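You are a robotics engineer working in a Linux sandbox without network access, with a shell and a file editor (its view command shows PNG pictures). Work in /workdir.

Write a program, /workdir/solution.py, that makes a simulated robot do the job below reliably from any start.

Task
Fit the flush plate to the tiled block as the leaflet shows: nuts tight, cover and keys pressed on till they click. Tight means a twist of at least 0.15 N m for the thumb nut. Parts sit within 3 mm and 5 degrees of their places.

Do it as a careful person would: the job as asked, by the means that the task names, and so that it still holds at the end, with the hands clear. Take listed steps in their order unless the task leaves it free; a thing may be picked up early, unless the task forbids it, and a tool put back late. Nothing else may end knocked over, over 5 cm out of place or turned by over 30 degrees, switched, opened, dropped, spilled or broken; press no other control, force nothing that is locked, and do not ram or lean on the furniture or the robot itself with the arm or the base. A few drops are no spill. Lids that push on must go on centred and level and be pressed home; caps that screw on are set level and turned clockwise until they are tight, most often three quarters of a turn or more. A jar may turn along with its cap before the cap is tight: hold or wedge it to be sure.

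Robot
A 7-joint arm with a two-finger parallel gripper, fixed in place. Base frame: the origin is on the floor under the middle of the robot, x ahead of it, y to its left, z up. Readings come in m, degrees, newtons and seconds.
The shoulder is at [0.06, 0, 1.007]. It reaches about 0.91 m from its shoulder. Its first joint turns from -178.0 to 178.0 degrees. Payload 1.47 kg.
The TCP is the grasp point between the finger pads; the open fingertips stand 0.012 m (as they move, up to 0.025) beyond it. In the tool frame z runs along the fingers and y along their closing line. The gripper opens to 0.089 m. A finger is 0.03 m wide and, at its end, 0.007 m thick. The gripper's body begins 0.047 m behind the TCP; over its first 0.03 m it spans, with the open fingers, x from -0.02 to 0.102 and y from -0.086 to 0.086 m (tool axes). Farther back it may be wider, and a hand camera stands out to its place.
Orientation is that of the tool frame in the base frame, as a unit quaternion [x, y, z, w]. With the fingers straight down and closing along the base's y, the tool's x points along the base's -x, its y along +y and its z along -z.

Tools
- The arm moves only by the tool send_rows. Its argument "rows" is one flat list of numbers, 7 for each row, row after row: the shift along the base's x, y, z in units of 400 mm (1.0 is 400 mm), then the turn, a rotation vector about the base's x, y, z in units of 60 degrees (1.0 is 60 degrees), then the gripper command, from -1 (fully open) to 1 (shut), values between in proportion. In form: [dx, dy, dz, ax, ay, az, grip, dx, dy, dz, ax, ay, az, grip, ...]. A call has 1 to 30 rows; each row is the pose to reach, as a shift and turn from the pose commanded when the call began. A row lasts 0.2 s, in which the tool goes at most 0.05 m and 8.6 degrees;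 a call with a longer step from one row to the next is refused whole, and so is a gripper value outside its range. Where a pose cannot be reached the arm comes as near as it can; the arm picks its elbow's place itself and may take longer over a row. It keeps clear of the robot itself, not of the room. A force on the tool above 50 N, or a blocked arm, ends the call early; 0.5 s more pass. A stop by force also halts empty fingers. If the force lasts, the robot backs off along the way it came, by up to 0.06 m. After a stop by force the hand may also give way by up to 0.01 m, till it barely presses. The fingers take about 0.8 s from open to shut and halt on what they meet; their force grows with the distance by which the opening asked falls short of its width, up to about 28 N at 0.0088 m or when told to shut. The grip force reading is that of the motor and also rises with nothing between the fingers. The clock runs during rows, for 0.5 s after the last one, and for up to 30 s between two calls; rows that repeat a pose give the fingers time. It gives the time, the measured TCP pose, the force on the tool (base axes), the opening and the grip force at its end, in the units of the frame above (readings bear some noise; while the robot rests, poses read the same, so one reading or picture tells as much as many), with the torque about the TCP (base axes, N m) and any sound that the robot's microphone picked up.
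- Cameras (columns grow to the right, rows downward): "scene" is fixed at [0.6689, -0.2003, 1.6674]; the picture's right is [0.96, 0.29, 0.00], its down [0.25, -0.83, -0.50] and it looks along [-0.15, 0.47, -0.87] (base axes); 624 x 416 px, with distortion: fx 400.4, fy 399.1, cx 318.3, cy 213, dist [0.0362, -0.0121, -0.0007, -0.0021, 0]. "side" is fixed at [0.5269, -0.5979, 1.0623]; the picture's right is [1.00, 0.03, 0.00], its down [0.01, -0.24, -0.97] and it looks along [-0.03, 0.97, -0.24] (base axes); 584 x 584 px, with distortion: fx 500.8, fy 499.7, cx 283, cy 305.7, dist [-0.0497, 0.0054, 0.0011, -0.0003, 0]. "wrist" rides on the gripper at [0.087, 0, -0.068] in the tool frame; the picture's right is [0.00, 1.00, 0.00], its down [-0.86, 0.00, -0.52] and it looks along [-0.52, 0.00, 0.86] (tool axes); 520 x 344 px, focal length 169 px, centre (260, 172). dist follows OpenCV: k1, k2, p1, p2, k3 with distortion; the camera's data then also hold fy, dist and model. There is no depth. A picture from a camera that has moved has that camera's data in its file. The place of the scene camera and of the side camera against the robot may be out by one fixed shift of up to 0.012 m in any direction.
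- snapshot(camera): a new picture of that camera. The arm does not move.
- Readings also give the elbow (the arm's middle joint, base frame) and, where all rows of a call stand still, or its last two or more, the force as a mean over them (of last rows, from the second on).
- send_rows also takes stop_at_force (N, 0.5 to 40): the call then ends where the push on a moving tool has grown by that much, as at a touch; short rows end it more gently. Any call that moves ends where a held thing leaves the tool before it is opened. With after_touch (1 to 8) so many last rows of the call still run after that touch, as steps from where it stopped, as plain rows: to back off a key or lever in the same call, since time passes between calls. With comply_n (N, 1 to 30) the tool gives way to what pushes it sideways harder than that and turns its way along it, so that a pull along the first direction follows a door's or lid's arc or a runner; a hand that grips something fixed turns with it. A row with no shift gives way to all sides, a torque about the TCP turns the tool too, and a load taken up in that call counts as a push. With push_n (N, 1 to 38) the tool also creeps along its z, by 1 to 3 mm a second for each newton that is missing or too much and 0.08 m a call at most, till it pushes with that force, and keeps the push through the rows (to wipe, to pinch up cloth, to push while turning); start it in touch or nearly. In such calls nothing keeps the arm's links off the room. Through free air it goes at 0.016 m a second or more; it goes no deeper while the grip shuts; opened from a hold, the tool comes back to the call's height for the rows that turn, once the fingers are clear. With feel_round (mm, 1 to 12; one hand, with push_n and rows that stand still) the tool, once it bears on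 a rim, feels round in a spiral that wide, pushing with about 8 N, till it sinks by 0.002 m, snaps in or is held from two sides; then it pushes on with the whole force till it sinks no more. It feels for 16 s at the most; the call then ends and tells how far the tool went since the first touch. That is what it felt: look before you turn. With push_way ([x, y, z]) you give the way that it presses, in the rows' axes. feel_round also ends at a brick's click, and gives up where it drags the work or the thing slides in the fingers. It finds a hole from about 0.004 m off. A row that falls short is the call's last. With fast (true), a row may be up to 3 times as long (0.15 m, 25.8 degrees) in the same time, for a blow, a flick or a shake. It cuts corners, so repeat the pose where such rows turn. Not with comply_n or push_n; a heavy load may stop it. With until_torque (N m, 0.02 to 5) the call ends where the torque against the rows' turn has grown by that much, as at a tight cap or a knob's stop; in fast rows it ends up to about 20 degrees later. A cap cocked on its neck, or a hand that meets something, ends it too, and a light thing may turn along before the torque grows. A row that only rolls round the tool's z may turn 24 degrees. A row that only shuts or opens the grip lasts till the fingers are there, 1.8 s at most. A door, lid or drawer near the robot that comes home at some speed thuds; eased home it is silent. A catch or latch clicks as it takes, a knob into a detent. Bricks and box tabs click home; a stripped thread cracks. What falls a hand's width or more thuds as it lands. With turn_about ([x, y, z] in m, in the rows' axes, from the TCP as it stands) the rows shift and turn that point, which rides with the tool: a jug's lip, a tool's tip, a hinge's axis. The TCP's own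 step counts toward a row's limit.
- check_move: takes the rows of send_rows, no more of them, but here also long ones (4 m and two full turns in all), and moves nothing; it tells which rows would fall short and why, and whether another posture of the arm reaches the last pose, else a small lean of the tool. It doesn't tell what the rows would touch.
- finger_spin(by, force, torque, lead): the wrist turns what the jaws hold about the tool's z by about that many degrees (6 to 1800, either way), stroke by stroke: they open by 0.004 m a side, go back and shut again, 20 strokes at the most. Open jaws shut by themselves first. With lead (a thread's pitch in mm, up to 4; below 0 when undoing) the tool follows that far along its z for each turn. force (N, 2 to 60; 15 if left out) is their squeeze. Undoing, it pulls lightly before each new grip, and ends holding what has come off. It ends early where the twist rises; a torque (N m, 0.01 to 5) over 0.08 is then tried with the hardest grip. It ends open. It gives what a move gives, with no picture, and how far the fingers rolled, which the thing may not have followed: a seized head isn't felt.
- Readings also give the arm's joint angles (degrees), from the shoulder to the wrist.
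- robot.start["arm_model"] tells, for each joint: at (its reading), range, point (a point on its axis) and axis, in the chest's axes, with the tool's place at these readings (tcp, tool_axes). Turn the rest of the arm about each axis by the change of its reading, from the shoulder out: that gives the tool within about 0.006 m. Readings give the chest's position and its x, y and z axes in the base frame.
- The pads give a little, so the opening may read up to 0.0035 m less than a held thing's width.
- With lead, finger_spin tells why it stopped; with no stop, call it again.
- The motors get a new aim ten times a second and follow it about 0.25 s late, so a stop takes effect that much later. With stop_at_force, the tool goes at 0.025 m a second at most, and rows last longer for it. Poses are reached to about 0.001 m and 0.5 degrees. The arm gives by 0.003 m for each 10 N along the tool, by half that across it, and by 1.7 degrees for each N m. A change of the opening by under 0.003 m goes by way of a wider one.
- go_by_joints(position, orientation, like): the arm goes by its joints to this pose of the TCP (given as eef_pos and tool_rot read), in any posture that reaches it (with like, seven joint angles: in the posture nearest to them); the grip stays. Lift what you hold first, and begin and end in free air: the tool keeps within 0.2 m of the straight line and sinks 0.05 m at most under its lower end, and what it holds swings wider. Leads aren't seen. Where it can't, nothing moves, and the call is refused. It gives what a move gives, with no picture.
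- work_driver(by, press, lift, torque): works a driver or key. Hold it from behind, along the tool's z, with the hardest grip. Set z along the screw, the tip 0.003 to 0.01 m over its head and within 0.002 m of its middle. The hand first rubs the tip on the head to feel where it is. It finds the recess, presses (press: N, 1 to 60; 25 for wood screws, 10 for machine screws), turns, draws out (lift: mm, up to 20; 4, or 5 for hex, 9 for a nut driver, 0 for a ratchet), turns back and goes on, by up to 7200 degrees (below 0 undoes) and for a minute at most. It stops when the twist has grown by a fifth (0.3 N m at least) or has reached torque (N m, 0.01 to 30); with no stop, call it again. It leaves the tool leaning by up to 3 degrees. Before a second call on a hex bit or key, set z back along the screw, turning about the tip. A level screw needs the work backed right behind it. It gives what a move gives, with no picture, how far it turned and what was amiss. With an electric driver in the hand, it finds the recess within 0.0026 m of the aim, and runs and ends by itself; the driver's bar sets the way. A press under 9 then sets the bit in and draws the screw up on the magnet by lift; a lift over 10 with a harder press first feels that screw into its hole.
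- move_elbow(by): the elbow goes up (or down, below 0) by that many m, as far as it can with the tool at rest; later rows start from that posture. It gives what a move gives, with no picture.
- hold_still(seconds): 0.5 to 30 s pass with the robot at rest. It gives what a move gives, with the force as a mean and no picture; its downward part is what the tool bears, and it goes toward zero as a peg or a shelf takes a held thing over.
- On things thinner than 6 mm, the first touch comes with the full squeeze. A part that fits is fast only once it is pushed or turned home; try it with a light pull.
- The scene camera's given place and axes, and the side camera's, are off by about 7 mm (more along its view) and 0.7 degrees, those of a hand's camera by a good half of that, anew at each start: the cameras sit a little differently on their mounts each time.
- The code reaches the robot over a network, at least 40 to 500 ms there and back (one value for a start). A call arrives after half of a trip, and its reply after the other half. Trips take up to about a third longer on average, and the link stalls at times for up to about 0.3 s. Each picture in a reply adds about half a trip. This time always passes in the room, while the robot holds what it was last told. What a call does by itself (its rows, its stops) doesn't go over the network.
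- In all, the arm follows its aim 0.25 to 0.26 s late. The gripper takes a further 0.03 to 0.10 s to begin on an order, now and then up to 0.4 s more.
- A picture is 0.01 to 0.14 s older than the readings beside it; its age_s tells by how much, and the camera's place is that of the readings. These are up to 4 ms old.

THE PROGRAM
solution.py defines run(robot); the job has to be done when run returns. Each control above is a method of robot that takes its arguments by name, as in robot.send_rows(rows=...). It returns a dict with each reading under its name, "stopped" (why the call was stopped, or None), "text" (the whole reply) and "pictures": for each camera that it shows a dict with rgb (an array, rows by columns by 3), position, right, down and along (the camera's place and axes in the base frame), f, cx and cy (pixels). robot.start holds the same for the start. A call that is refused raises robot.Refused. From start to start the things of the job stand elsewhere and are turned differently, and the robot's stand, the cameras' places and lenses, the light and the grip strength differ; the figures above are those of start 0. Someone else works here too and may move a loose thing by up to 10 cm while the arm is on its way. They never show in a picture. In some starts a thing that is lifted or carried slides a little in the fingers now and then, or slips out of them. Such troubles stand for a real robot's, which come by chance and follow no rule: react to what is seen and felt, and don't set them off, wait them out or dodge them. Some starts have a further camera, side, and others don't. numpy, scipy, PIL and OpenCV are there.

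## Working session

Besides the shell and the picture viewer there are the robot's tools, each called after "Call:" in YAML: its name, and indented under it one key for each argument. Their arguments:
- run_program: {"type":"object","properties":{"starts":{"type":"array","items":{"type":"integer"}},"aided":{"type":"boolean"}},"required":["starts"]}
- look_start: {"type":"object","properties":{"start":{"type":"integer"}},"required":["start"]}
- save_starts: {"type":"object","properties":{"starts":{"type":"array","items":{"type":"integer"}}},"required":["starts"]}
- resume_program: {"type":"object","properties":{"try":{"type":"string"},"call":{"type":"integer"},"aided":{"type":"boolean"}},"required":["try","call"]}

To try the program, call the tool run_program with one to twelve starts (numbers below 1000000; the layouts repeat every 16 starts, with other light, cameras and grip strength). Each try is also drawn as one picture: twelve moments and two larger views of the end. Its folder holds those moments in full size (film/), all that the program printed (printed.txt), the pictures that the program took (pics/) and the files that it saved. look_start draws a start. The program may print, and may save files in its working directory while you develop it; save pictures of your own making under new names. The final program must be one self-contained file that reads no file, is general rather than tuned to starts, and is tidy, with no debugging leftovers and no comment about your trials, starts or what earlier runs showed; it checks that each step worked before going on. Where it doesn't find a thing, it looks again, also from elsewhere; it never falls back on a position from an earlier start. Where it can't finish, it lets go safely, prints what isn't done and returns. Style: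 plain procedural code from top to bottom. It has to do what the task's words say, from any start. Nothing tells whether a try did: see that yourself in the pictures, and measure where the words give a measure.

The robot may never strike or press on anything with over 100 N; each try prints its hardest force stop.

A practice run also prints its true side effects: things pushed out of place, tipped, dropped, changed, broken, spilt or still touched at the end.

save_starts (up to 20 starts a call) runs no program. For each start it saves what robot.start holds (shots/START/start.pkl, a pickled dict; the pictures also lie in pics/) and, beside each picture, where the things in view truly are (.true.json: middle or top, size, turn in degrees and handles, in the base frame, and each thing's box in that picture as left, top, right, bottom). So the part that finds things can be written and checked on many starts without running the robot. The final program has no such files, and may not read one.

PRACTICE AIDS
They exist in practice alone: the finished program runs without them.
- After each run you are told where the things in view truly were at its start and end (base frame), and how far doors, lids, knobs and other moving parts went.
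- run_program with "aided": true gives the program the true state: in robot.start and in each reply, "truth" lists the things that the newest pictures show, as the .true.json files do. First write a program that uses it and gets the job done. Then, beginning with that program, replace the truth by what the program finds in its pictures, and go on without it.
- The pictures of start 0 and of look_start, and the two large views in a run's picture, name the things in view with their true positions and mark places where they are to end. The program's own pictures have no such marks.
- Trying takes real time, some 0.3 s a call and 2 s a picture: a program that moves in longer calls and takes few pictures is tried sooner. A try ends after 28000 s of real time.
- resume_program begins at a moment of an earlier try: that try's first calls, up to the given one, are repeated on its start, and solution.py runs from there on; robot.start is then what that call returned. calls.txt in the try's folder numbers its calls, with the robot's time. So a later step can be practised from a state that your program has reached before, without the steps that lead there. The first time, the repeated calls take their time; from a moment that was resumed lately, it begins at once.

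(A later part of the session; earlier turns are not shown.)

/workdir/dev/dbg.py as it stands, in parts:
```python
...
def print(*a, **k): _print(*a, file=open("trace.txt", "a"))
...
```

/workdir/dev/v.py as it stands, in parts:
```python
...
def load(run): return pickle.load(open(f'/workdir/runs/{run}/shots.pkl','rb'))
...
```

```bash
cd /workdir/dev; cat p8_work.py
```

```text
# ---------------------------------------------------------------- taking and carrying

def least_match(kind):
    """The share of a part's outline that a picture must show where the part is thought to be."""
    return 0.55 if kind in LARGE else 0.4


def choose_plan(thing, goals):
    return plan_move(thing, thing["pose"], goals, True) or plan_staging(thing, goals)


def drawn_back(T, distance):
    """The tool pose that far above T, in a direction along the pads."""
    return shifted(T, *(distance * unit((0, 0, 1) - T[:3, 1] * T[2, 1])))


def hover(thing, plan):
    """Brings the open hand to just over the place where it is to grip."""
    state["grip"] = plan["width"] + 2 * plan["spare"]
    travel(drawn_back(thing["pose"] @ plan["pose"], 28), within=3)


def refit(thing, views):
    """Measures the thing in all the views; the newest one must still show it there."""
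    kind = thing["kind"]
    slack = (3, 3, 4, 10, 0, 4) if kind.endswith("rod") else (3, 3, 2, 2, 2, 0 if kind == "nut" else 3)
    T, quality = fit_thing(views, kind, thing["pose"], slack, (8, 5, 3, 2, 1.5, 1.5))
    newest = fit_thing(views[-1:], kind, T, (0.01,) * 6, (1.5, 1.5))[1]
    trace("refit", kind, T, quality, newest); truth(kind, T)
    if min(quality, newest) < least_match(kind) or kind in TINTS and not looks_like(views[-1], kind, T):
        raise Trouble("the %s is not where it was" % kind)
    thing["pose"] = T if lean(T) > 4 else pose(*T[:3, 3], heading(T[:, 0]))


def take(thing, goals):
    """Finds the thing, measures it from two sides and grips it; gives the plan that it follows."""
    kind = thing["kind"]
    views = [locate(thing)]
    if kind.endswith("rod"):
        views.append(look_across(thing))
        refit(thing, views)
    hover(thing, choose_plan(thing, goals))
    if share_in_sight(state["tool"], thing) > 0.5:
        refit(thing, views + [snapshot()])
    plan = choose_plan(thing, goals)
    trace("plan", plan["final"], plan["cost"], plan["spare"], f1(hand_angles(plan["pose"])), f1(plan["pose"][:3, 3]), plan["goal"])
    hover(thing, plan)
    target = thing["pose"] @ plan["pose"]
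    go_exactly(drawn_back(target, 16))
    feel_to(target, 5)
    if state["tool"][2, 3] > target[2, 3] + 1:
        feel_to(target, 4)
    trace("down", target)
    if gap(state["tool"], target)[0] > 3:
        raise Trouble("the fingers met something beside the %s" % kind)
    set_opening(0)
    if not -4 < state["opening"] - plan["width"] < 2.5:
        raise Trouble("the fingers did not close on the %s" % kind)
    seat = inv(plan["pose"])
    x, _, z = (inv(state["tool"]) @ thing["pose"] - seat)[:3, 3]
    state.update(held=(thing, shifted(seat, x, 0, z)), width=state["opening"], taken_at=state["tool"])
    if plan["final"] and not kind.endswith("rod") and see_hold()[1] < least_match(kind):
        raise Trouble("the fingers do not hold the %s as planned" % kind)
    return plan


def held_pose():
    return state["tool"] @ state["held"][1]


def tool_for(T):
    """The tool pose that puts the held thing at T."""
    return T @ inv(state["held"][1])


def still_gripped():
    return state["opening"] > state["width"] - 3


def see_hold():
    """The held thing's pose in the tool's frame as a new picture shows it, and how well it matches."""
    thing, seat = state["held"]
    view = snapshot()
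    axes = view["tool"] @ pose(*seat[:3, 3])
    slack = (1, 0.3, 2, 0.3, 3, 0.3)
    fits = []
    for slide in (0, 4, 8, -4):
        T, quality = fit_thing([view], thing["kind"], view["tool"] @ pose(z=slide) @ seat, slack, (6, 4, 3, 2, 1.5, 1.5), axes)
        fits.append((quality - gap(T, view["tool"] @ seat)[0] / 40, quality, T))
        if fits[-1][0] > 0.7:
            break
    _, quality, T = max(fits, key=lambda fit: fit[0])
    trace("hold q", quality, "shift", f1((inv(view["tool"]) @ T - seat)[:3, 3]), "turn", f1(Rotation.from_matrix((inv(view["tool"]) @ T @ inv(seat))[:3, :3]).as_rotvec(degrees=True)), *held_truth(thing, view["tool"] @ seat))
    return inv(view["tool"]) @ T, quality


def check_hold():
    """Makes sure that the thing is still in the fingers, and notes it if it has slid there."""
    thing, seat = state["held"]
    kind = thing["kind"]
    if not still_gripped():
        raise Trouble("the %s slipped out of the fingers" % kind)
    seen, quality = see_hold()
    if quality < least_match(kind):
        raise Trouble("the %s has moved too far in the fingers" % kind)
    across = np.linalg.norm(np.cross((seen - seat)[:3, 3], unit(seat[:3, 3] - MOUNT[:3, 3])))
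    if across > 0.8 or gap(seen, seat)[1] > (1 if kind in LARGE else 3):
        state["held"] = thing, seen
        trace("SLID", across)


def lift(height=14.0):
    go(shifted(state["aim"], z=height), stride=7)


def let_go(spare=3.0):
    state["held"][0]["pose"] = held_pose()
    state["held"] = None
    set_opening(state["width"] + 2 * spare)
    go_by_joints(shifted(state["tool"], z=12), state["reply"]["joint angles"])
    go(shifted(state["aim"], z=14))


def set_down(tool, place):
    """Lowers the held thing till it touches near that tool pose, and leaves it lying at place."""
    thing = state["held"][0]
    if gap(state["tool"], tool)[0] > 3:
        lift()
        travel(shifted(tool, z=20), within=3)
        feel_to(shifted(tool, z=-4), 3)
    trace("set down", held_pose())
    let_go()
    thing["pose"] = place


def recover(thing):
    """After a mishap: frees the hand, and puts what it still holds back where it lay."""
    note(state["robot"].hold_still(seconds=0.5))
    if state["held"] and still_gripped():
        set_down(state["taken_at"], thing["pose"])
    elif state["held"]:
        place, start = held_pose()[:3, 3], thing["pose"][:3, 3]
        state["held"] = None
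        thing["way"] = list(np.linspace(start, place, int(np.linalg.norm(place - start) / 150) + 1, endpoint=False))
        thing["pose"] = pose(*place[:2], floor_at(place, thing["kind"]) + HEIGHTS[thing["kind"]])
        lift(25)
    else:
        set_opening(min(max(state["grip"], state["opening"] + 5), FULL_OPENING))
        lift(30)


# ---------------------------------------------------------------- fitting the parts

def fitted_pose(kind):
    """The measured pose of a fitted part, level and facing the same way as the block."""
    local = inv(state["block"]) @ poses_of(kind)[0]
    return state["block"] @ pose(local[0, 3], local[1, 3], 0, wrap(2 * heading(local[:, 0])) / 2)


def seat_of(kind, x):
    """Where the part is to end."""
    base, y, z = SEATS[kind]
    return (state["block"] if base == "block" else fitted_pose(base)) @ pose(x, y, z, roll=-90 * kind.endswith("rod"))


def goals_for(kind, seat):
    """The poses at which the hand may leave the part, each with a cost."""
    if kind.endswith("rod"):
        return [(pose(*seat[:2, 3], seat[2, 3] + rise, azimuth(seat[:3, 3]) + 90 + yaw, 0, -90), abs(abs(yaw) - 85) / 10 + rise / 3)
                for yaw in (70, 85, 100, -70, -85, -100) for rise in (2, 16, 20, 24)]
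    if kind == "nut":
        return [(seat @ pose(z=6, yaw=yaw), 0) for yaw in range(0, 360, 60)]
    return [(seat @ pose(yaw=yaw), 0) for yaw in range(0, 360, SYMMETRY[kind])]


def insert(kind, goal):
    """Lowers the held part into its place; where it catches, it lifts it, looks and feels again."""
    entry, enough = ENTRIES[kind]
    lift()
    travel(tool_for(shifted(goal, z=entry + 8)), within=3)
    for attempt in range(4):
        check_hold()
        go_exactly(tool_for(shifted(goal, z=entry + 1.5)))
        feel_to(tool_for(shifted(goal, z=-1.5)), 5)
        trace("lowered", held_pose())
        if attempt and held_pose()[2, 3] - goal[2, 3] > enough:
            push(6, 0.4, feel_round=2 + attempt)
            trace("felt", held_pose(), state["reply"]["text"].split("chest axes")[1][50:200].replace("\n", " "))
        if held_pose()[2, 3] - goal[2, 3] <= enough and still_gripped():
            return
        go(tool_for(shifted(goal, z=entry + 6)), stride=5)
    raise Trouble("the %s does not go into its place" % kind)


def insert_rod(goal):
    """Lowers the held rod into its hole; where the tip lands beside the hole, it probes close by."""
    over = shifted(goal, z=state["block"][2, 3] + 41 - goal[2, 3])
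    lift()
    travel(tool_for(shifted(over, z=6)), within=3)
    for along, across in ((0, 0), (2.5, 0), (-2.5, 0), (0, 2), (0, -2), (5, 0), (-5, 0)):
        aside = along * goal[:3, 2] + across * goal[:3, 0]
        go_exactly(tool_for(shifted(over, *aside)))
        feel_to(tool_for(shifted(goal, *aside + (0, 0, -1.5))), 3)
        trace("lowered", held_pose(), along, across)
        if not still_gripped():
            raise Trouble("the rod slipped out of the fingers")
        if held_pose()[2, 3] - state["block"][2, 3] < 33 or held_pose()[2, 3] < goal[2, 3] + 1:
            if along or across:
                feel_to(tool_for(shifted(goal, *aside / 2)), 3)
            return
    raise Trouble("the rod does not go into its hole")


def press(point, force):
    """Presses on a point with the tips of the shut fingers."""
    T = hand(point + (0, 0, finger_length(0)), heading(state["block"][:, 1]))
    state["grip"] = 0
    travel(shifted(T, z=14), within=3)
    go_exactly(shifted(T, z=2.5))
    push(min(force, 4), 1.2)
    push(force)
    trace("pressed", force)
    go(shifted(T, z=14), stride=7)


def clicked():
    return 2 * sum(sound in ("snap", "click") for sound in state["sounds"]) > len(state["sounds"])


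def click_on(kind, seat):
    """Presses the part till it is heard to click."""
    for x, force in ((0, 6), (0, 10), (-12, 12), (12, 12), (0, 16)):
        if not clicked():
            press(apply(seat, (3.1 + 7 * x if kind == "cover" else x, 0, 0)), force + 4 * (kind == "cover"))
    if not clicked():
        raise Trouble("the %s does not click on" % kind)


def screw_down():
    """Turns the held nut down its stud till the twist has reached its mark twice in a row."""
    state["held"][0]["pose"] = held_pose()
    state["held"], tight = None, 0
    for _ in range(8):
        reply = note(state["robot"].finger_spin(by=90 if tight else 1440, force=15, torque=NUT_TORQUE, lead=1.0))
        state["grip"] = 34
        trace("spun", reply["fingers rolled"], f1(hand_angles(state["tool"])), reply["joint angles"][6])
        if reply["stopped"] and "twist" not in reply["stopped"]:
            break
        tight = tight + 1 if reply["stopped"] and (abs(reply["fingers rolled"]) < 30 or not tight) else 0
        if tight == 2:
            return lift(25)
    raise Trouble("the nut does not get tight")


def measure_fit(thing, seat):
    """Measures the part from two sides; tells whether it sits in its place."""
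    kind = thing["kind"]
    views = [snapshot()]
    state["grip"] = FULL_OPENING
    travel(camera_on(seat[:3, 3], 150, azimuth(seat[:3, 3]) + 40, 20))
    views.append(snapshot())
    slack = (2, 4, 2, 0.5, 0, 0.5) if kind.endswith("rod") else (2, 2, 3, 3, 3, 0 if kind == "nut" else 2)
    fits = [fit_thing(views, kind, start, slack, (5, 3, 2, 1.5, 1.5)) for start in (seat, thing["pose"])]
    thing["pose"], quality = max(fits, key=lambda fit: fit[1])
    off = inv(seat) @ thing["pose"]
    turn = 0 if kind == "nut" or kind.endswith("rod") else abs(wrap(2 * heading(off[:, 0])) / 2)
    tilt = np.degrees(np.arccos(min(1, off[1, 1]))) if kind.endswith("rod") else lean(off)
    trace("measured", kind, thing["pose"], quality, "off", f1(off[:3, 3]), turn, tilt); truth(kind, seat)
    return quality > 0.5 and np.linalg.norm(off[:3, 3]) < (2.9 if kind.endswith("rod") else 2.2) and max(turn, tilt) < 4


def fit_once(thing, seat):
    """One go at fitting the part; tells whether it then sits in its place."""
    kind = thing["kind"]
    plan = take(thing, goals_for(kind, seat))
    if not plan["final"]:
        set_down(tool_for(plan["goal"]), plan["goal"])
        return False
    state["sounds"] = []
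    if kind.endswith("rod"):
        insert_rod(plan["goal"])
    elif kind != "nut" or np.linalg.norm((held_pose() - seat)[:2, 3]) > 4:
        insert(kind, plan["goal"])
    if kind == "nut":
        screw_down()
    else:
        if kind == "cover":
            push(10)
        let_go()
        if kind == "cover" or kind.endswith("key"):
            click_on(kind, seat)
    return measure_fit(thing, seat)


def fit_part(kind, x):
    loose = [thing for thing in state["things"] if thing["kind"] == kind and not thing["settled"]]
    thing = min(loose, key=lambda thing: np.inf if thing["pose"] is None else gap(thing["pose"], seat_of(kind, x))[0])
    reason, shaken = "the %s does not sit in its place" % kind, False
    for attempt in range(8):
        try:
            if shaken:
                recover(thing)
                shaken = False
            if attempt in (2, 5):
                recheck_block()
            if fit_once(thing, seat_of(kind, x)):
                thing["settled"] = True
                return
        except (Trouble, state["robot"].Refused) as trouble:
            reason, shaken = str(trouble), True
            trace("TROUBLE", reason); truth(kind); give_up_early(reason)
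    raise Trouble(reason)


def set_up(robot):
    start = robot.start
    kinds = ["board", "board", "holder"] + [kind for kind, _ in STEPS]
    state.update(robot=robot, arm=start["arm_model"], chest=pose(*(1000 * np.array(start["chest position"]))), mount=MOUNT,
                 calibrated=False, grip=FULL_OPENING, offsets=[np.zeros(3)], held=None, sounds=[],
                 things=[{"kind": kind, "pose": None, "settled": False} for kind in kinds])
    note(start)
```

```bash
cd /workdir/dev; cat dbg.py x6.py x7.py mk.py tr.sh an.py dv.py; ls -la ../runs/025_start48 ../runs/024_start33 ../runs/023_start16
```

```text
import pickle, time, traceback
_print = print
def print(*a, **k): _print(*a, file=open("trace.txt", "a"))
KEEP = ("mount", "calibrated", "block", "table", "grey", "tool", "aim", "grip", "opening", "things", "offsets", "held", "arm", "chest", "width")
RNG = np.random.default_rng()
class Logged:
    """dev only: logs calls and saves pictures"""
    def __init__(self, robot):
        self.robot, self.start, self.Refused, self.n = robot, robot.start, robot.Refused, 0
    def __getattr__(self, name):
        def call(**kw):
            try:
                if name == "send_rows" and state.get("inject") and state["held"] and len(kw["rows"]) > 41 and "stop_at_force" not in kw:
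                    rows = np.array(kw["rows"]).reshape(-1, 7); state["inject"] -= 1
                    k = RNG.integers(1, len(rows)); rows = rows[:k + 3]; rows[k:, 6] = max(-1, 1 - 2 * (state["opening"] + 7) / 89)
                    self.robot.send_rows(rows=rows.ravel().tolist()); self.n += 1
                    r = dict(self.robot.send_rows(rows=[0, 0, 0, 0, 0, 0, 1.0]), stopped="INJECTED drop at row %d of %d" % (k, len(kw["rows"]) // 7))
                else:
                    r = getattr(self.robot, name)(**kw)
            except self.Refused as e:
                open("log.txt", "a").write("REFUSED %s %s\n" % (name, e)); raise
            self.n += 1
            short = {k: (len(v) // 7 if k == "rows" else v) for k, v in kw.items()}
            with open("log.txt", "a") as f:
                f.write("#%d %s %s [%s]\n" % (self.n, name, short, state.get("tag")))
                if name != "snapshot":
                    f.write("   " + r["text"].split("truth")[0].replace("\n", " | ")[:1100] + "\n")
            if "heard" in r["text"]: print("   HEARD", self.n, name, r.get("heard"))
            if name == "snapshot":
                state["truth"] = r.get("truth")
                rec = dict(n=self.n, pic=r["pictures"][kw["camera"]], w=state["opening"], truth=r.get("truth"), tag=state.get("tag"), t=state["reply"]["time_s"], eef=state["reply"]["eef_pos"],
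                           st={k: v for k, v in state.items() if k in KEEP})
                with open("shots.pkl", "ab") as f: pickle.dump(rec, f)
            return r
        return call
def f1(v): return np.round(np.asarray(v, float), 1).tolist()
def rel(T):
    L = inv(state["block"]) @ T
    return f1(L[:3, 3]), f1(Rotation.from_matrix(L[:3, :3]).as_euler("ZYX", degrees=True))
def trace(*a):
    r = state["reply"]
    a = [("%s %s" % rel(x)) if isinstance(x, np.ndarray) and x.shape == (4, 4) else round(float(x), 2) if isinstance(x, (float, np.floating)) else x for x in a]
    print("#%d %.0fs" % (state["robot"].n, r["time_s"]), *a, "| tcp", rel(state["tool"])[0] if "block" in state else r["eef_pos"], "F", f1(state["force"]), "w", f1(state["opening"]), (r["stopped"] or "")[:40], r.get("heard", ""))
TN={"rocker":"rocker","guide plate":"guide plate","frame":"mounting frame","nut":"thumb nut","red rod":"push rod","blue rod":"push rod","cover":"cover plate","large key":"large flush key","small key":"small flush key"}
def tc(t): return 1000 * np.array(t["centre"]) + np.mean(state["offsets"], 0)
def truth(kind=None, near=None):
    for t in state.get("truth") or []:
        if (t["name"] == TN[kind] if kind else t["name"] in TN.values()) and (near is None or np.linalg.norm(tc(t) - near[:3, 3]) < 30):
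            print("   truth", t["name"], f1(apply(inv(state["block"]), tc(t))), "yaw", f1(wrap(t["yaw"] - heading(state["block"][:, 0]))), "tilt", t["tilt"], "z", f1(1000 * np.array(t["foot_top_z"]) - 786))
def held_truth(thing, T):
    k = thing["kind"]
    mid = apply(T, {"rocker": (0, 0, -8), "guide plate": (0, 0, 3.1), "frame": (0, 0, 3.5), "nut": (0, 0, -5.5), "cover": (0, 0, -11.9)}.get(k, (0, 14, 0) if "rod" in k else (0, 0, -8)))
    ts = [t for t in state.get("truth") or [] if t["name"] == TN[k]]
    if not ts: return ()
    t = min(ts, key=lambda t: np.linalg.norm(tc(t) - mid))
    return "TRUE", f1(state["tool"][:3, :3].T @ (tc(t) - mid)), "tilt", t["tilt"]
def give_up_early(reason):
    state.setdefault("troubles", []).append((state.get("step"), reason[:60]))
    if state["troubles"].count(state["troubles"][-1]) >= 3: raise RuntimeError("thrice: " + reason)
def save(label):
    d = {k: v for k, v in state.items() if k not in ("robot", "reply")}; d["n"] = state["robot"].n
    pickle.dump(d, open("state_%s_%d.pkl" % (label, d["n"]), "wb"))
def begin(robot, resume=None):
    robot = Logged(robot)
    if resume:
        state.update(pickle.load(open("/workdir/runs/" + resume, "rb")), robot=robot); robot.n = state["n"]
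        aim = state["aim"]
        note(robot.start if "eef_pos" in robot.start else robot.hold_still(seconds=0.5), aim)
    else:
        set_up(robot)
RESUME = None
SKIP = ("nut",)
def run(robot):
    begin(robot, RESUME)
    try:
        if not RESUME:
            trace("block q", measure_block())
            survey()
            print("survey:", *["%s %s;" % (t["kind"], rel(t["pose"])[0] if t["pose"] is not None else None) for t in state["things"]])
            state["step"] = 0
        while state["step"] < len(STEPS):
            kind, x = STEPS[state["step"]]; state["tag"] = kind; save("step%d" % state["step"])
            if kind not in SKIP: fit_part(kind, x)
            state["step"] += 1
        look_down(state["block"][:3, 3], 260); trace("END"); truth()
        _print("ALL DONE", state.get("troubles"))
    except Exception:
        print(traceback.format_exc()[-700:]); _print("FAILED step", state.get("step"), traceback.format_exc()[-150:], state.get("troubles"))
def run(robot):
    begin(robot)
    out = []
    try:
        trace("block q", measure_block())
        survey()
        for step, (kind, x) in enumerate(STEPS):
            state.update(step=step, tag=kind); save("step%d" % step)
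            if step == 4: continue
            state["inject"] = int(RNG.random() < 0.7); trace("STEP", step, kind, state["inject"])
            try:
                fit_part(kind, x)
            except (Trouble, RuntimeError) as e:
                trace("STEPFAIL", step, str(e)); out.append(step); state["inject"] = 0
                if state["held"]: recover(state["held"][0])
                if kind in LARGE: break
                for t in state["things"]:
                    if t["kind"] == kind and not t["settled"] and t["pose"] is None: t.update(settled=True, pose=state["block"] @ pose(0, 300, -80))
        look_down(state["block"][:3, 3], 260); trace("END"); truth()
    except Exception:
        print(traceback.format_exc()[-900:]); _print("CRASH", state.get("step"), traceback.format_exc()[-100:])
    _print("failed steps", out)
import glob,sys
def core(): return ''.join(open(f).read() for f in sorted(glob.glob('/workdir/dev/p[0-9]_*.py')))
if __name__=='__main__':
    open('/workdir/solution.py','w').write(core()+''.join(open('/workdir/dev/'+f).read() for f in sys.argv[1:]))
#!/bin/bash
# tr.sh run pattern n : trace lines from the first match on
sed -n "/$2/,\$p" /workdir/runs/$1/trace.txt | head -${3:-20} | sed 's/ | tcp/ |/; s/\.0\([],]\)/\1/g; s/, /,/g' | cut -c1-${4:-210}
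# one line a step: troubles and where the thing truly was after each
import sys,re,glob
for d in sorted(glob.glob('/workdir/runs/%s*'%sys.argv[1])):
    L=open(d+'/trace.txt').read().split('\n'); out=[]; cur=None
    for i,l in enumerate(L):
        m=re.match(r'#(\d+) \d+s STEP (\d+) (\D+) (\d)',l)
        if m: cur=[ '%s #%s %s:'%(d[-2:],m.group(1),m.group(3))]; out.append(cur)
        if cur is None: continue
        m=re.match(r'#(\d+) \d+s TROUBLE (.*?) \|',l)
        if m:
            t=m.group(2); t=re.sub(r'the arm did not get where it was sent \(|the (red rod|blue rod|rocker|nut|guide plate|frame|cover|large key|small key) ?|INJECTED | at row|; the commanded.*','',t)
            cur.append('#%s %s;'%(m.group(1),t[:38]))
        m=re.match(r'#(\d+) \d+s fallen (.*?) \|',l)
        if m: cur.append('F' if m.group(2)!='None' else 'f')
        if ' STEPFAIL ' in l: cur.append('**FAIL**')
        if 'BY ROWS' in l: cur.append('ROWS')
    for c in out:
        if len(c)>1 and (len(sys.argv)<3 or len(c)>2): print(*c)
import mk,pickle,json,time,glob,sys
exec(mk.core())
np.set_printoptions(precision=2,suppress=True,linewidth=200)
def shots(run):
    out=[]
    with open(f'/workdir/runs/{run}/shots.pkl','rb') as f:
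        while True:
            try: out.append(pickle.load(f))
            except EOFError: return out
def up(im,k): return cv2.resize(im,None,fx=k,fy=k,interpolation=cv2.INTER_CUBIC)
def bgr(v): return np.ascontiguousarray(np.clip(v['rgb'],0,255).astype(np.uint8)[:,:,::-1])
def grid(ims,n):
    h=max(i.shape[0] for i in ims); w=max(i.shape[1] for i in ims)
    ims=[cv2.copyMakeBorder(i,0,h-i.shape[0],0,w-i.shape[1],cv2.BORDER_CONSTANT) for i in ims]
    while len(ims)%n: ims.append(np.zeros_like(ims[0]))
    return np.vstack([np.hstack(ims[i:i+n]) for i in range(0,len(ims),n)])
def V(s,st=None):
    state.update(st or s['st']); return make_view(s['pic'],s['w'])
def f1(v): return np.round(np.asarray(v, float), 1).tolist()
def rel(T,B=None):
    L = inv(state["block"] if B is None else B) @ T
    return f1(L[:3, 3]), f1(Rotation.from_matrix(L[:3, :3]).as_euler("ZYX", degrees=True))
NAMES={'rocker':'rocker','push rod':'rod','guide plate':'guide plate','mounting frame':'frame','thumb nut':'nut','cover plate':'cover','large flush key':'large key','small flush key':'small key','rocker board':'board','key board':'board'}
def truths(S):
    T={}
    for s in S:
        for t in s['truth'] or []:
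            if t['name'] in NAMES: T[t['name'],tuple(t['centre'])]=t
    return list(T.values())
def tpose(t):
    c=np.array(t['centre'])*1000
    if t['name']=='push rod': return pose(*c,t['yaw'],0,-(t['tilt']-90))@pose(0,-14,0)
    k=NAMES[t['name']]; foot=t['foot_top_z'][0]*1000
    z={'guide plate':foot+4.7,'frame':foot+4,'board':749}.get(k,t['foot_top_z'][1]*1000)
    return pose(c[0],c[1],z,t['yaw'])
def draw(im,v,T,E,k=1,col=(0,0,255)):
    for p in project(v,apply(T,E[:,:3])): cv2.circle(im,tuple(((p+.5)*k).round().astype(int).tolist()),1 if k>1 else 0,col,-1)
VERB=[False]
def trace(*a):
    if VERB[0]: print('   ',*[rel(x) if isinstance(x,np.ndarray) and x.shape==(4,4) else round(float(x),2) if isinstance(x,(float,np.floating)) else x for x in a])
    return []
def truth(*a): pass
def held_truth(*a): return ()
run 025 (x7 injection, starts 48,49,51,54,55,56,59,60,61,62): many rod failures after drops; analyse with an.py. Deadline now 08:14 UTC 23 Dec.
../runs/023_start16:
total 32656
drwxr-xr-x  2 agent agent     4096 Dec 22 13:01 .
drwxr-xr-x 70 agent agent     4096 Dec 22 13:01 ..
-rw-r--r--  1 agent agent     4732 Jan  1  1970 calls.txt
-rw-r--r--  1 agent agent  1552715 Jan  1  1970 film.png
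-rw-r--r--  1 agent agent    88352 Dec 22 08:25 log.txt
-rw-r--r--  1 agent agent      298 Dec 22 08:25 printed.txt
-rw-r--r--  1 agent agent 31610176 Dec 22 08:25 shots.pkl
-rw-r--r--  1 agent agent    61997 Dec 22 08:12 solution.py
-rw-r--r--  1 agent agent     7547 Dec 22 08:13 state_step0_22.pkl
-rw-r--r--  1 agent agent     7935 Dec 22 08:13 state_step1_47.pkl
-rw-r--r--  1 agent agent     8265 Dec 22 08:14 state_step2_69.pkl
-rw-r--r--  1 agent agent     8766 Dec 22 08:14 state_step3_95.pkl
-rw-r--r--  1 agent agent     9090 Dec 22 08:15 state_step4_119.pkl
-rw-r--r--  1 agent agent     9414 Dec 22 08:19 state_step5_143.pkl
-rw-r--r--  1 agent agent     9846 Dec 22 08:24 state_step6_181.pkl
-rw-r--r--  1 agent agent    12463 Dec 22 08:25 trace.txt

../runs/024_start33:
total 1992
drwxr-xr-x  2 agent agent    4096 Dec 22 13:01 .
drwxr-xr-x 70 agent agent    4096 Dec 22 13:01 ..
-rw-r--r--  1 agent agent    6020 Jan  1  1970 calls.txt
-rw-r--r--  1 agent agent 1683770 Jan  1  1970 film.png
-rw-r--r--  1 agent agent  111192 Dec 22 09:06 log.txt
-rw-r--r--  1 agent agent      49 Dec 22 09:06 printed.txt
-rw-r--r--  1 agent agent   66587 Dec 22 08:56 solution.py
-rw-r--r--  1 agent agent    7548 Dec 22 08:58 state_step0_20.pkl
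-rw-r--r--  1 agent agent   10878 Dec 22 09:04 state_step10_234.pkl
-rw-r--r--  1 agent agent    8314 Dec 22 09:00 state_step1_69.pkl
-rw-r--r--  1 agent agent    8683 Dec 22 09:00 state_step2_90.pkl
-rw-r--r--  1 agent agent    9142 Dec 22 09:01 state_step3_117.pkl
-rw-r--r--  1 agent agent    9466 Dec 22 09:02 state_step4_138.pkl
-rw-r--r--  1 agent agent    9466 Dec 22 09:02 state_step5_138.pkl
-rw-r--r--  1 agent agent    9466 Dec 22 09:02 state_step6_138.pkl
-rw-r--r--  1 agent agent    9844 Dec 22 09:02 state_step7_164.pkl
-rw-r--r--  1 agent agent   10222 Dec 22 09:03 state_step8_191.pkl
-rw-r--r--  1 agent agent   10554 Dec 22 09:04 state_step9_213.pkl
-rw-r--r--  1 agent agent   15943 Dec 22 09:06 trace.txt

../runs/025_start48:
total 1844
drwxr-xr-x  2 agent agent    4096 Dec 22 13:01 .
drwxr-xr-x 70 agent agent    4096 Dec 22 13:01 ..
-rw-r--r--  1 agent agent    7564 Jan  1  1970 calls.txt
-rw-r--r--  1 agent agent 1494518 Jan  1  1970 film.png
-rw-r--r--  1 agent agent  134692 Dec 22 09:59 log.txt
-rw-r--r--  1 agent agent      17 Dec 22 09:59 printed.txt
-rw-r--r--  1 agent agent   73034 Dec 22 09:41 solution.py
-rw-r--r--  1 agent agent    7548 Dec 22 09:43 state_step0_20.pkl
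-rw-r--r--  1 agent agent   12483 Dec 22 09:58 state_step10_309.pkl
-rw-r--r--  1 agent agent    8159 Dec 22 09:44 state_step1_44.pkl
-rw-r--r--  1 agent agent    8538 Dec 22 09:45 state_step2_64.pkl
-rw-r--r--  1 agent agent    9341 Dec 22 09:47 state_step3_106.pkl
-rw-r--r--  1 agent agent   10057 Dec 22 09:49 state_step4_151.pkl
-rw-r--r--  1 agent agent   10057 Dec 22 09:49 state_step5_151.pkl
-rw-r--r--  1 agent agent   10430 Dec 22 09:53 state_step6_174.pkl
-rw-r--r--  1 agent agent   10698 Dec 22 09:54 state_step7_198.pkl
-rw-r--r--  1 agent agent   11484 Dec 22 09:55 state_step8_238.pkl
-rw-r--r--  1 agent agent   12159 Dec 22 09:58 state_step9_282.pkl
-rw-r--r--  1 agent agent   30581 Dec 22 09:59 trace.txt
```

View /workdir/start0/pics/000_side.png

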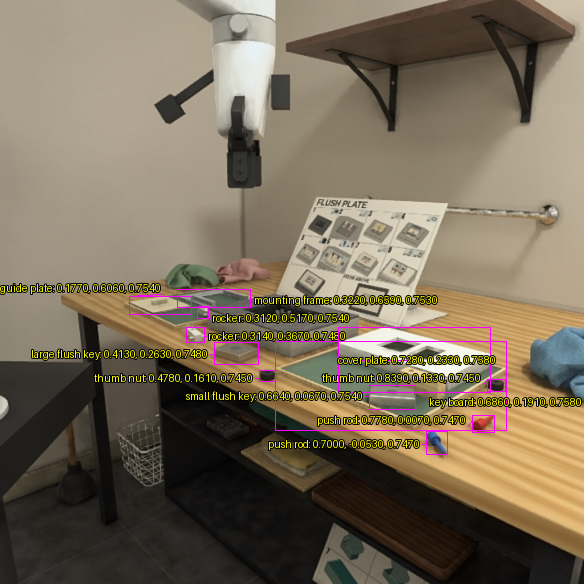

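```bash
cd /workdir/dev; ./tr.sh 025_start48 "STEP 6" 22 230; grep -n -A1 "^#17[5-9] " ../runs/025_start48/log.txt | cut -c1-700; find ../runs -name shots.pkl | xargs ls -la | awk '{print $5, $9}' | tr '\n' ' '
```

```text
#174 459s STEP 6 red rod 1 | [96.5,-25.1,69.4] F [-0.1,0.5,1] w 88.8  
#176 463s locate red rod [489,-98.6,-39.2] [-3.9,-0,-0.1] 2 0.97 | [463.4,-125,76.6] F [0.1,-0.1,-0.1] w 88.8  
#178 468s refit red rod [489.1,-98.5,-38.8] [-3.9,-0,0.1] 0.92 0.92 | [480.1,-87.4,50.9] F [1,0,1] w 88.8  
   truth push rod [490.3,-84.2,-39.6] yaw -3.9 tilt 91 z [-47,-31]
#179 472s TROUBLE the arm did not get where it was sent (out of reach) | [479.9,-93.7,49.1] F [-0.9,0.4,-0.2] w 25.7  
   truth push rod [490.3,-84.2,-39.6] yaw -3.9 tilt 91 z [-47,-31]
   truth push rod [477.7,-181.8,-39.6] yaw -126.9 tilt 91 z [-47,-31]
#185 479s locate red rod [489.2,-98.5,-38.9] [-3.8,0,-0.1] 2 0.97 | [461.2,-126.3,77.2] F [0.3,0.3,-0.3] w 88.4  
#187 484s refit red rod [489.3,-98.3,-39.3] [-3.5,-0,0.8] 0.94 0.96 | [480.5,-86,52.2] F [0,0.1,-0.3] w 88.4  
   truth push rod [490.3,-84.2,-39.6] yaw -3.9 tilt 91 z [-47,-31]
#188 488s TROUBLE the arm did not get where it was sent (out of reach) | [483,-91.7,51.7] F [0.2,-0.6,0.2] w 25.5  
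   truth push rod [490.3,-84.2,-39.6] yaw -3.9 tilt 91 z [-47,-31]
   truth push rod [477.7,-181.7,-39.6] yaw -126.9 tilt 91 z [-47,-31]
#193 496s block again [0.3,-0.1,-0] [-0,0,0] 0.98 | [-0.6,-38.8,152.3] F [0.4,-0.6,-0.1] w 88.3  
#195 500s locate red rod [488.9,-98.3,-39.4] [-3.7,-0,-0.1] 2 0.95 | [459,-124.7,74.6] F [0,0.7,0.1] w 88.3  
#197 506s refit red rod [488.9,-98.4,-38.4] [-3.9,-0,-0] 0.95 0.94 | [483.1,-86.7,51.8] F [0,-0.1,0.1] w 88.3  
   truth push rod [490.3,-84.2,-39.6] yaw -3.9 tilt 91 z [-47,-31]
#198 510s TROUBLE the arm did not get where it was sent (out of reach) | [483.3,-93.7,50.3] F [-0.5,-0.4,0] w 25.6  
   truth push rod [490.3,-84.2,-39.6] yaw -3.9 tilt 91 z [-47,-31]
   truth push rod [477.7,-181.8,-39.6] yaw -126.9 tilt 91 z [-47,-31]
#198 510s STEPFAIL 6 thrice: the arm did not get where it was sent (out of reach) | [483.3,-93.7,50.3] F [-0.5,-0.4,0] w 25.6  
#198 510s STEP 7 blue rod 1 | [483.3,-93.7,50.3] F [-0.5,-0.4,0] w 25.6  
293:#175 send_rows {'rows': 10} [red rod]
294-   time_s: 462.7 | eef_pos: [0.7301, -0.0028, 0.8632] | tool_rot: [0.964, -0.001, 0.267, -0.001] | force: [0.1, -0.1, -0.1] | torque: [0.02, 0.02, 0.02] | width: 0.0888 | grasp_force: 0.1 | joint angles: [3.6, 29.5, -3.6, 108.0, 6.9, 11.7, -5.4] | elbow: [0.2499, 0.0079, 1.2375] | joints allow a turn about the tool's z of: [220.0, -220.0] | chest position: [-0.0, -0.0001, 1.007] | chest axes: [[1.0, -0.0001, 0.0], [0.0001, 1.0, 0.0], [0.0, 0.0, 1.0]]
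295:#176 snapshot {'camera': 'wrist'} [red rod]
296:#177 send_rows {'rows': 16} [red rod]
297-   time_s: 467.8 | eef_pos: [0.7685, 0.012, 0.8375] | tool_rot: [0.497, 0.868, 0.001, 0.002] | force: [1.0, 0.0, 1.0] | torque: [0.01, -0.02, 0.01] | width: 0.0888 | grasp_force: 0.1 | joint angles: [-7.4, 62.2, 20.4, 44.8, -18.6, 75.1, -113.0] | elbow: [0.34, -0.0168, 1.1004] | joints allow a turn about the tool's z of: [300.0, -70.0] | chest position: [-0.0, -0.0001, 1.007] | chest axes: [[1.0, 0.0, 0.0], [0.0, 1.0, 0.0], [0.0, 0.0, 1.0]]
298:#178 snapshot {'camera': 'wrist'} [red rod]
299:#179 send_rows {'rows': 30} [red rod]
300-   time_s: 471.5 | eef_pos: [0.7639, 0.0076, 0.8357] | tool_rot: [0.92, 0.388, -0.042, 0.021] | force: [-0.9, 0.4, -0.2] | torque: [0.03, 0.02, 0.01] | width: 0.0257 | grasp_force: 0.0 | joint angles: [0.5, 72.6, 7.0, 23.4, -10.5, 88.0, -42.1] | elbow: [0.3521, 0.0078, 1.0444] | out of reach, approached as far as the arm can: row 10 (row 10: the arm is stretched; short by 0.002 m and 4.0 degrees) | joints allow a turn about the tool's z of: [220.0, -130.0] | chest position: [-0.0, -0.0001, 1.007] | chest axes: [[1.0, 0.0, 0.0], [0.0, 1.0, 0.0], [0.0, 0.0, 1.0]]
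7252512 ../runs/003_start0/shots.pkl 7793980 ../runs/004_start0/shots.pkl 19423440 ../runs/005_start0/shots.pkl 7804797 ../runs/006_start0/shots.pkl 3778642 ../runs/008_start1/shots.pkl 5399724 ../runs/008_start13/shots.pkl 5398545 ../runs/008_start6/shots.pkl 5399548 ../runs/008_start8/shots.pkl 11339737 ../runs/009_start17/shots.pkl 1079442 ../runs/009_start18/shots.pkl 11339295 ../runs/009_start20/shots.pkl 11341186 ../runs/009_start21/shots.pkl 11338632 ../runs/009_start22/shots.pkl 11340620 ../runs/009_start24/shots.pkl 11339836 ../runs/009_start25/shots.pkl 11339178 ../runs/009_start27/shots.pkl 11338749 ../runs/009_start28/shots.pkl 11339180 ../runs/009_start29/shots.pkl 5938457 ../runs/009_start30/shots.pkl 11338859 ../runs/009_start31/shots.pkl 1079643 ../runs/010_start18/shots.pkl 5942240 ../runs/010_start30/shots.pkl 16316473 ../runs/012_start16/shots.pkl 16315342 ../runs/012_start18/shots.pkl 4364874 ../runs/013_start16/shots.pkl 2183340 ../runs/014_start16/shots.pkl 3822249 ../runs/016_start16/shots.pkl 7105388 ../runs/017_start16/shots.pkl 10403035 ../runs/018_start16/shots.pkl 1095304 ../runs/019_start16/shots.pkl 547000 ../runs/020_start16/shots.pkl 33794208 ../runs/022_start16/shots.pkl 13587722 ../runs/022_start17/shots.pkl 31610176 ../runs/023_start16/shots.pkl 29969479 ../runs/023_start17/shots.pkl 29412274 ../runs/023_start19/shots.pkl 35987032 ../runs/023_start20/shots.pkl 28884792 ../runs/023_start24/shots.pkl 28331080 ../runs/023_start29/shots.pkl 38725555 ../runs/024_start34/shots.pkl 38178708 ../runs/024_start36/shots.pkl 39275275 ../runs/024_start37/shots.pkl 3247742 ../runs/024_start40/shots.pkl 37643035 ../runs/024_start41/shots.pkl 38728115 ../runs/024_start42/shots.pkl 40384843 ../runs/024_start44/shots.pkl 32699483 ../runs/024_start45/shots.pkl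 
```

```bash
cd /workdir/dev; ./tr.sh 025_start56 "STEP 6" 14 230; echo; ./tr.sh 025_start61 "STEP 6" 30 230; grep -A1 -E "^#(19[5-9]|200) " ../runs/025_start61/log.txt | cut -c1-420; cat lay.py; python3 - <<'E'
import pickle,numpy as np
s=pickle.load(open('/workdir/runs/025_start48/state_step0_20.pkl','rb'))
for k,v in s['arm'].items(): print(k,np.round(np.array(v),4).tolist() if k!='note' and not isinstance(v,str) else v)
E
```

```text
#173 441s STEP 6 red rod 1 | [103.2,-19.7,69.2] F [-0.6,0.3,-0.6] w 88.2  
#175 443s locate red rod [138.6,56.7,-39] [-30.3,0,0] 1 0.64 | [140.5,18.4,75.6] F [-0.1,0.1,-0.1] w 88.2  
#177 448s refit red rod [138.6,56.7,-40.5] [-29.8,0,2.5] 0.68 0.73 | [151.3,61,51.2] F [1.4,-0.4,0.3] w 88.2  
   truth push rod [145.6,68.1,-38.8] yaw 156.2 tilt 91 z [-47,-31]
#177 448s TROUBLE there is no way to grip the red rod | [151.3,61,51.2] F [1.4,-0.4,0.3] w 88.2  
   truth push rod [145.6,68.1,-38.8] yaw 156.2 tilt 91 z [-47,-31]
   truth push rod [394.1,-97.2,-32.8] yaw -118.8 tilt 91 z [-41,-25]
#184 468s locate red rod [137.7,57.2,-39] [-31.6,0,0] 1 0.61 | [139,17.7,76.8] F [-0.2,0.3,0] w 88.2  
#186 472s refit red rod [138.1,56.6,-41] [-29.5,-0,1.3] 0.76 0.88 | [150.6,61.3,51] F [-0.6,-0.3,0] w 88.2  
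   truth push rod [145.6,68.1,-38.8] yaw 156.2 tilt 91 z [-47,-31]
#186 472s TROUBLE there is no way to grip the red rod | [150.6,61.3,51] F [-0.6,-0.3,0] w 88.2  
   truth push rod [145.6,68.1,-38.8] yaw 156.2 tilt 91 z [-47,-31]
   truth push rod [394,-97.2,-32.8] yaw -118.8 tilt 91 z [-41,-25]
#191 493s block again [-0.1,-0,0] [-0,0,0] 0.95 | [11.3,-37.3,151.5] F [0.6,-0.7,0.6] w 88.2  

#188 492s STEP 6 red rod 1 | [94.7,-25.4,67.4] F [0.4,-1,0.2] w 88.8  
#190 495s locate red rod [143.7,76.1,-38.9] [-78.6,0,0] 1 0.46 | [134.7,39.5,74.6] F [0,-0.4,0.3] w 88.8  
#192 498s refit red rod [144.5,76.3,-39.7] [-78.1,-0.1,16.2] 0.84 0.83 | [153.6,67.8,52.7] F [-0.9,0.2,0.2] w 88.8  
   truth push rod [157.2,79.2,-33.8] yaw -82.9 tilt 104 z [-49,-20]
#196 508s refit red rod [144.6,76.2,-39.5] [-77.5,-0.3,17.4] 0.88 0.94 | [157.5,78.3,18.6] F [0.6,-0.5,0.3] w 18.0  
   truth push rod [157.2,79.2,-33.8] yaw -82.9 tilt 104 z [-49,-20]
#196 508s plan False 30.56 6 [-90,18,-0] [0,23.9,22.6] [-221.8,-100.2,-33.2] [-162.2,0,0] | [157.5,78.3,18.6] F [0.6,-0.5,0.3] w 18.0  
#199 515s down [160.3,79.8,-10.8] [-167.5,-0.6,-179.7] | [160.6,78.7,-10.3] F [0,-0.2,-0.1] w 18.0  
#200 516s TROUBLE the fingers did not close on the red rod | [160.6,78.6,-10.3] F [0.1,0,-0] w 12.6  
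   truth push rod [157.2,79.2,-33.8] yaw -82.9 tilt 104 z [-49,-20]
   truth push rod [138.2,-85.6,-38.8] yaw 175.1 tilt 91 z [-47,-31]
#205 526s locate red rod [144.6,75.2,-39.5] [-77.4,-0.3,17.4] 2 0.89 | [133.4,39.7,76] F [0.3,-0.8,1] w 88.9  
#207 528s refit red rod [144.6,75.3,-38.7] [-77.9,-0.2,16] 0.89 0.9 | [155,69.3,53.1] F [0.5,0.4,-0.2] w 88.9  
   truth push rod [157.9,78.5,-33.8] yaw -83.9 tilt 104 z [-49,-20]
#209 536s refit red rod [144.6,75.3,-38.8] [-78.1,-0.1,15.3] 0.88 0.81 | [162,76.3,17.8] F [-0.3,-0.3,0.1] w 17.9  
   truth push rod [157.9,78.5,-33.8] yaw -83.9 tilt 104 z [-49,-20]
#209 536s plan False 30.46 6 [-90,18,-0] [0,23.9,22.6] [-221.8,-100.2,-33.2] [-162.2,0,0] | [162,76.3,17.8] F [-0.3,-0.3,0.1] w 17.9  
#212 543s down [161.4,78.9,-10.6] [-168.1,-2.7,-179.9] | [160.3,79,-11.6] F [-0.1,0,0.5] w 17.9  
#213 545s TROUBLE the fingers did not close on the red rod | [160.8,78.8,-11.5] F [0,-0,-0.1] w 13.2  
   truth push rod [157.9,78.5,-33.8] yaw -83.9 tilt 104 z [-49,-20]
   truth push rod [138.2,-85.6,-38.8] yaw 175.1 tilt 91 z [-47,-31]
#218 554s block again [-0.2,-0.5,0] [-0.1,0,0] 0.99 | [-5.1,-38.1,152.2] F [0.5,0.4,0.1] w 88.2  
#220 557s locate red rod [144.4,75.4,-38.8] [-77.1,-0.4,15.3] 2 0.96 | [134.7,39.8,76.9] F [0.1,0.6,-0.6] w 88.2  
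#222 560s refit red rod [144.6,75.6,-38.7] [-77.5,-0.3,17.7] 0.88 0.86 | [157.2,67.4,55.7] F [0.2,0.1,0.4] w 88.2  
   truth push rod [157.9,78.5,-34.8] yaw -83.9 tilt 104 z [-49,-20]
#224 568s refit red rod [144.5,75.7,-38.6] [-77.5,-0.3,16] 0.86 0.75 | [158.4,79.2,17.7] F [0.6,-0.7,-0.5] w 17.9  
   truth push rod [157.9,78.5,-34.8] yaw -83.9 tilt 104 z [-49,-20]
#224 568s TROUBLE the red rod is not where it was | [158.4,79.2,17.7] F [0.6,-0.7,-0.5] w 17.9  
   truth push rod [157.9,78.5,-34.8] yaw -83.9 tilt 104 z [-49,-20]
   truth push rod [138.2,-85.6,-38.8] yaw 175.1 tilt 91 z [-47,-31]
#195 send_rows {'rows': 1} [red rod]
   time_s: 507.8 | eef_pos: [0.6936, 0.3222, 0.8044] | tool_rot: [0.288, 0.957, 0.005, -0.015] | force: [0.6, -0.5, 0.3] | torque: [0.01, 0.01, 0.01] | width: 0.018 | grasp_force: 0.1 | joint angles: [18.0, 67.5, 22.9, 41.0, -20.2, 75.2, -113.6] | elbow: [0.3288, 0.11, 1.0743] | joints allow a turn about the tool's z of: [300.0, -60.0] | chest position: [0.0, -0.0, 1.0069] | chest axes: [[1.0, 0.0, 0.0], [0.0, 1.0, 0
#196 snapshot {'camera': 'wrist'} [red rod]
#197 send_rows {'rows': 1} [red rod]
   time_s: 512.1 | eef_pos: [0.6975, 0.3221, 0.8035] | tool_rot: [0.282, 0.96, -0.002, -0.004] | force: [-0.4, -0.6, 0.9] | torque: [0.0, 0.0, 0.02] | width: 0.018 | grasp_force: 0.0 | joint angles: [19.1, 68.7, 22.1, 38.5, -21.0, 75.9, -114.3] | elbow: [0.3299, 0.1156, 1.0669] | joints allow a turn about the tool's z of: [300.0, -60.0] | chest position: [0.0, -0.0, 1.0069] | chest axes: [[1.0, 0.0, 0.0], [0.0, 1.0, 
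#198 go_by_joints {'position': [0.6966962024816069, 0.32135017721056813, 0.790993945241857], 'like': [19.1, 68.7, 22.1, 38.5, -21.0, 75.9, -114.3], 'orientation': [0.28054167298414634, 0.9598249586558505, -0.0007978129742145933, -0.005637548670265694]} [red rod]
   time_s: 513.3 | eef_pos: [0.6968, 0.3212, 0.7911] | tool_rot: [0.282, 0.96, -0.003, -0.005] | force: [0.0, -1.0, 0.5] | torque: [0.0, 0.01, -0.01] | width: 0.018 | grasp_force: 0.1 | joint angles: [18.7, 68.8, 22.0, 40.5, -21.2, 74.0, -114.0] | elbow: [0.3308, 0.1135, 1.0679] | chest position: [0.0, -0.0, 1.0069] | chest axes: [[1.0, 0.0, 0.0], [0.0, 1.0, 0.0], [0.0, 0.0, 1.0]]
#199 send_rows {'rows': 5, 'stop_at_force': 5} [red rod]
   time_s: 515.2 | eef_pos: [0.6961, 0.3202, 0.7755] | tool_rot: [0.282, 0.96, -0.003, -0.005] | force: [0.0, -0.2, -0.1] | torque: [0.01, -0.01, 0.01] | width: 0.018 | grasp_force: 0.1 | joint angles: [18.3, 69.4, 21.9, 42.1, -21.4, 71.9, -113.8] | elbow: [0.3281, 0.1108, 1.0649] | joints allow a turn about the tool's z of: [300.0, -60.0] | chest position: [0.0, -0.0, 1.0069] | chest axes: [[1.0, 0.0, 0.0], [0.0, 1.
#200 send_rows {'rows': 1} [red rod]
   time_s: 516.5 | eef_pos: [0.696, 0.3202, 0.7755] | tool_rot: [0.282, 0.96, -0.003, -0.005] | force: [0.6, -0.2, -0.6] | mean force: [0.09, 0.02, -0.01] | torque: [0.0, 0.0, 0.02] | width: 0.0126 | grasp_force: 28.1 | joint angles: [18.3, 69.3, 21.9, 42.1, -21.4, 71.9, -113.8] | elbow: [0.3281, 0.1108, 1.0649] | joints allow a turn about the tool's z of: [300.0, -60.0] | chest position: [0.0, -0.0, 1.0069] | chest 
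from dv import *
BASE=pickle.load(open('/workdir/runs/022_start17/'+[f for f in sorted(__import__('os').listdir('/workdir/runs/022_start17')) if f.startswith('state_step0')][0],'rb'))
for _t in BASE["things"]: _t["settled"]=_t.pop("fitted")
def layout(k):
    T={}
    for f in glob.glob(f'/workdir/shots/{k}/pics/*.true.json'):
        for t in json.load(open(f))['things']: T[t['name'],tuple(t['centre'])]=t
    for r in glob.glob(f'/workdir/runs/009_start{k+16}/shots.pkl'):
        for s in shots(r.split('/')[3])[:3]:
            for t in s['truth'] or []:
                if not any(n==t['name'] and np.linalg.norm(np.array(c)-t['centre'])<0.01 for n,c in T): T[t['name'],tuple(t['centre'])]=t
    for r in glob.glob(f'/workdir/runs/022_start{k+16}/shots.pkl'):
        for s in shots(r.split('/')[3])[:10]:
            for t in s['truth'] or []:
                if not any(n==t['name'] and np.linalg.norm(np.array(c)-t['centre'])<0.01 for n,c in T): T[t['name'],tuple(t['centre'])]=t
    T=list(T.values())
    state.update(BASE)
    b=[t for t in T if t['name']=='tiled block'][0]
    B=pose(b['centre'][0]*1000,b['centre'][1]*1000,786,b['yaw'])
    if B[:2,1]@B[:2,3]<0: B=B@pose(yaw=180)
    things=[]; rods=['red rod','blue rod']
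    for t in T:
        if t['name'] in NAMES:
            kind=rods.pop(0) if t['name']=='push rod' else NAMES[t['name']]
            things.append(dict(kind=kind,pose=tpose(t),settled=False))
    boards=[t for t in things if t['kind']=='board']
    for x in (-295,295):
        if not any(abs(apply(inv(B),t['pose'][:3,3])[0]-x)<100 for t in boards): things.append(dict(kind='board',pose=B@pose(x,-20,-37),settled=False))
    kb=max([t for t in things if t['kind']=='board'],key=lambda t:apply(inv(B),t['pose'][:3,3])[0])
    L=inv(B)@kb['pose']
    things.append(dict(kind='holder',pose=B@pose(L[0,3]+85,L[1,3]-45,-10),settled=False))
    state.update(block=B,table=740.,things=things,held=None)
    return things
if __name__=='__main__':
  for k in map(int,sys.argv[1:]):
    things=layout(k); out=[]
    for kind,x in STEPS:
        loose=[t for t in things if t['kind']==kind and not t['settled']]
        base,y,z=SEATS[kind]; seat=state['block']@pose(x,y,z,roll=-90*kind.endswith('rod'))
        if not loose: out.append(kind+':MISSING'); continue
        th=min(loose,key=lambda t:gap(t['pose'],seat)[0])
        for flip in ((0,180) if kind.endswith('rod') else (0,)):
            th['pose']=th['pose']@pose(0,14,0)@pose(yaw=flip)@pose(0,-14,0)
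            t0=time.time()
            try:
                p=choose_plan(th,goals_for(kind,seat)); r='%s%.0f'%('' if p['final'] else 'S',p['cost'])
            except Trouble: r='FAIL%s'%(rel(th['pose']),)
            out.append(kind[:3]+':'+r+('(%.0fs)'%(time.time()-t0) if time.time()-t0>3 else ''))
        th.update(pose=seat,settled=True)
    print(k,*out,flush=True)
at [81.22, -0.52, 1.41, 106.16, 0.01, 74.36, -97.38]
range [[-175.0, 175.0], [-116.0, 118.0], [-175.0, 175.0], [-3.0, 181.0], [-175.0, 175.0], [-95.0, 178.0], [-175.0, 175.0]]
point [[0.06, 0.0, 0.0], [0.06, 0.0, 0.0], [0.0596, -0.0026, 0.293], [0.0663, 0.0494, 0.2935], [0.1113, 0.3973, 0.2758], [0.1113, 0.3973, 0.2758], [0.1211, 0.4726, 0.1788]]
axis [[0.0, 0.0, 1.0], [-0.9883, 0.1526, 0.0], [-0.0014, -0.0089, 1.0], [-0.9917, 0.1283, -0.0002], [0.1236, 0.955, -0.2695], [-0.9917, 0.1284, -0.0001], [0.0001, 0.0, -1.0]]Traceback (most recent call last):
    return bound(*args, **kwds)
numpy._core._exceptions._UFuncOutputCastingError: Cannot cast ufunc 'multiply' output from dtype('float64') to dtype('bool') with casting rule 'same_kind'

During handling of the above exception, another exception occurred:

Traceback (most recent call last):
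  File "<stdin>", line 3, in <module>
numpy._core._exceptions._UFuncOutputCastingError: Cannot cast ufunc 'multiply' output from dtype('float64') to dtype('bool') with casting rule 'same_kind'
```

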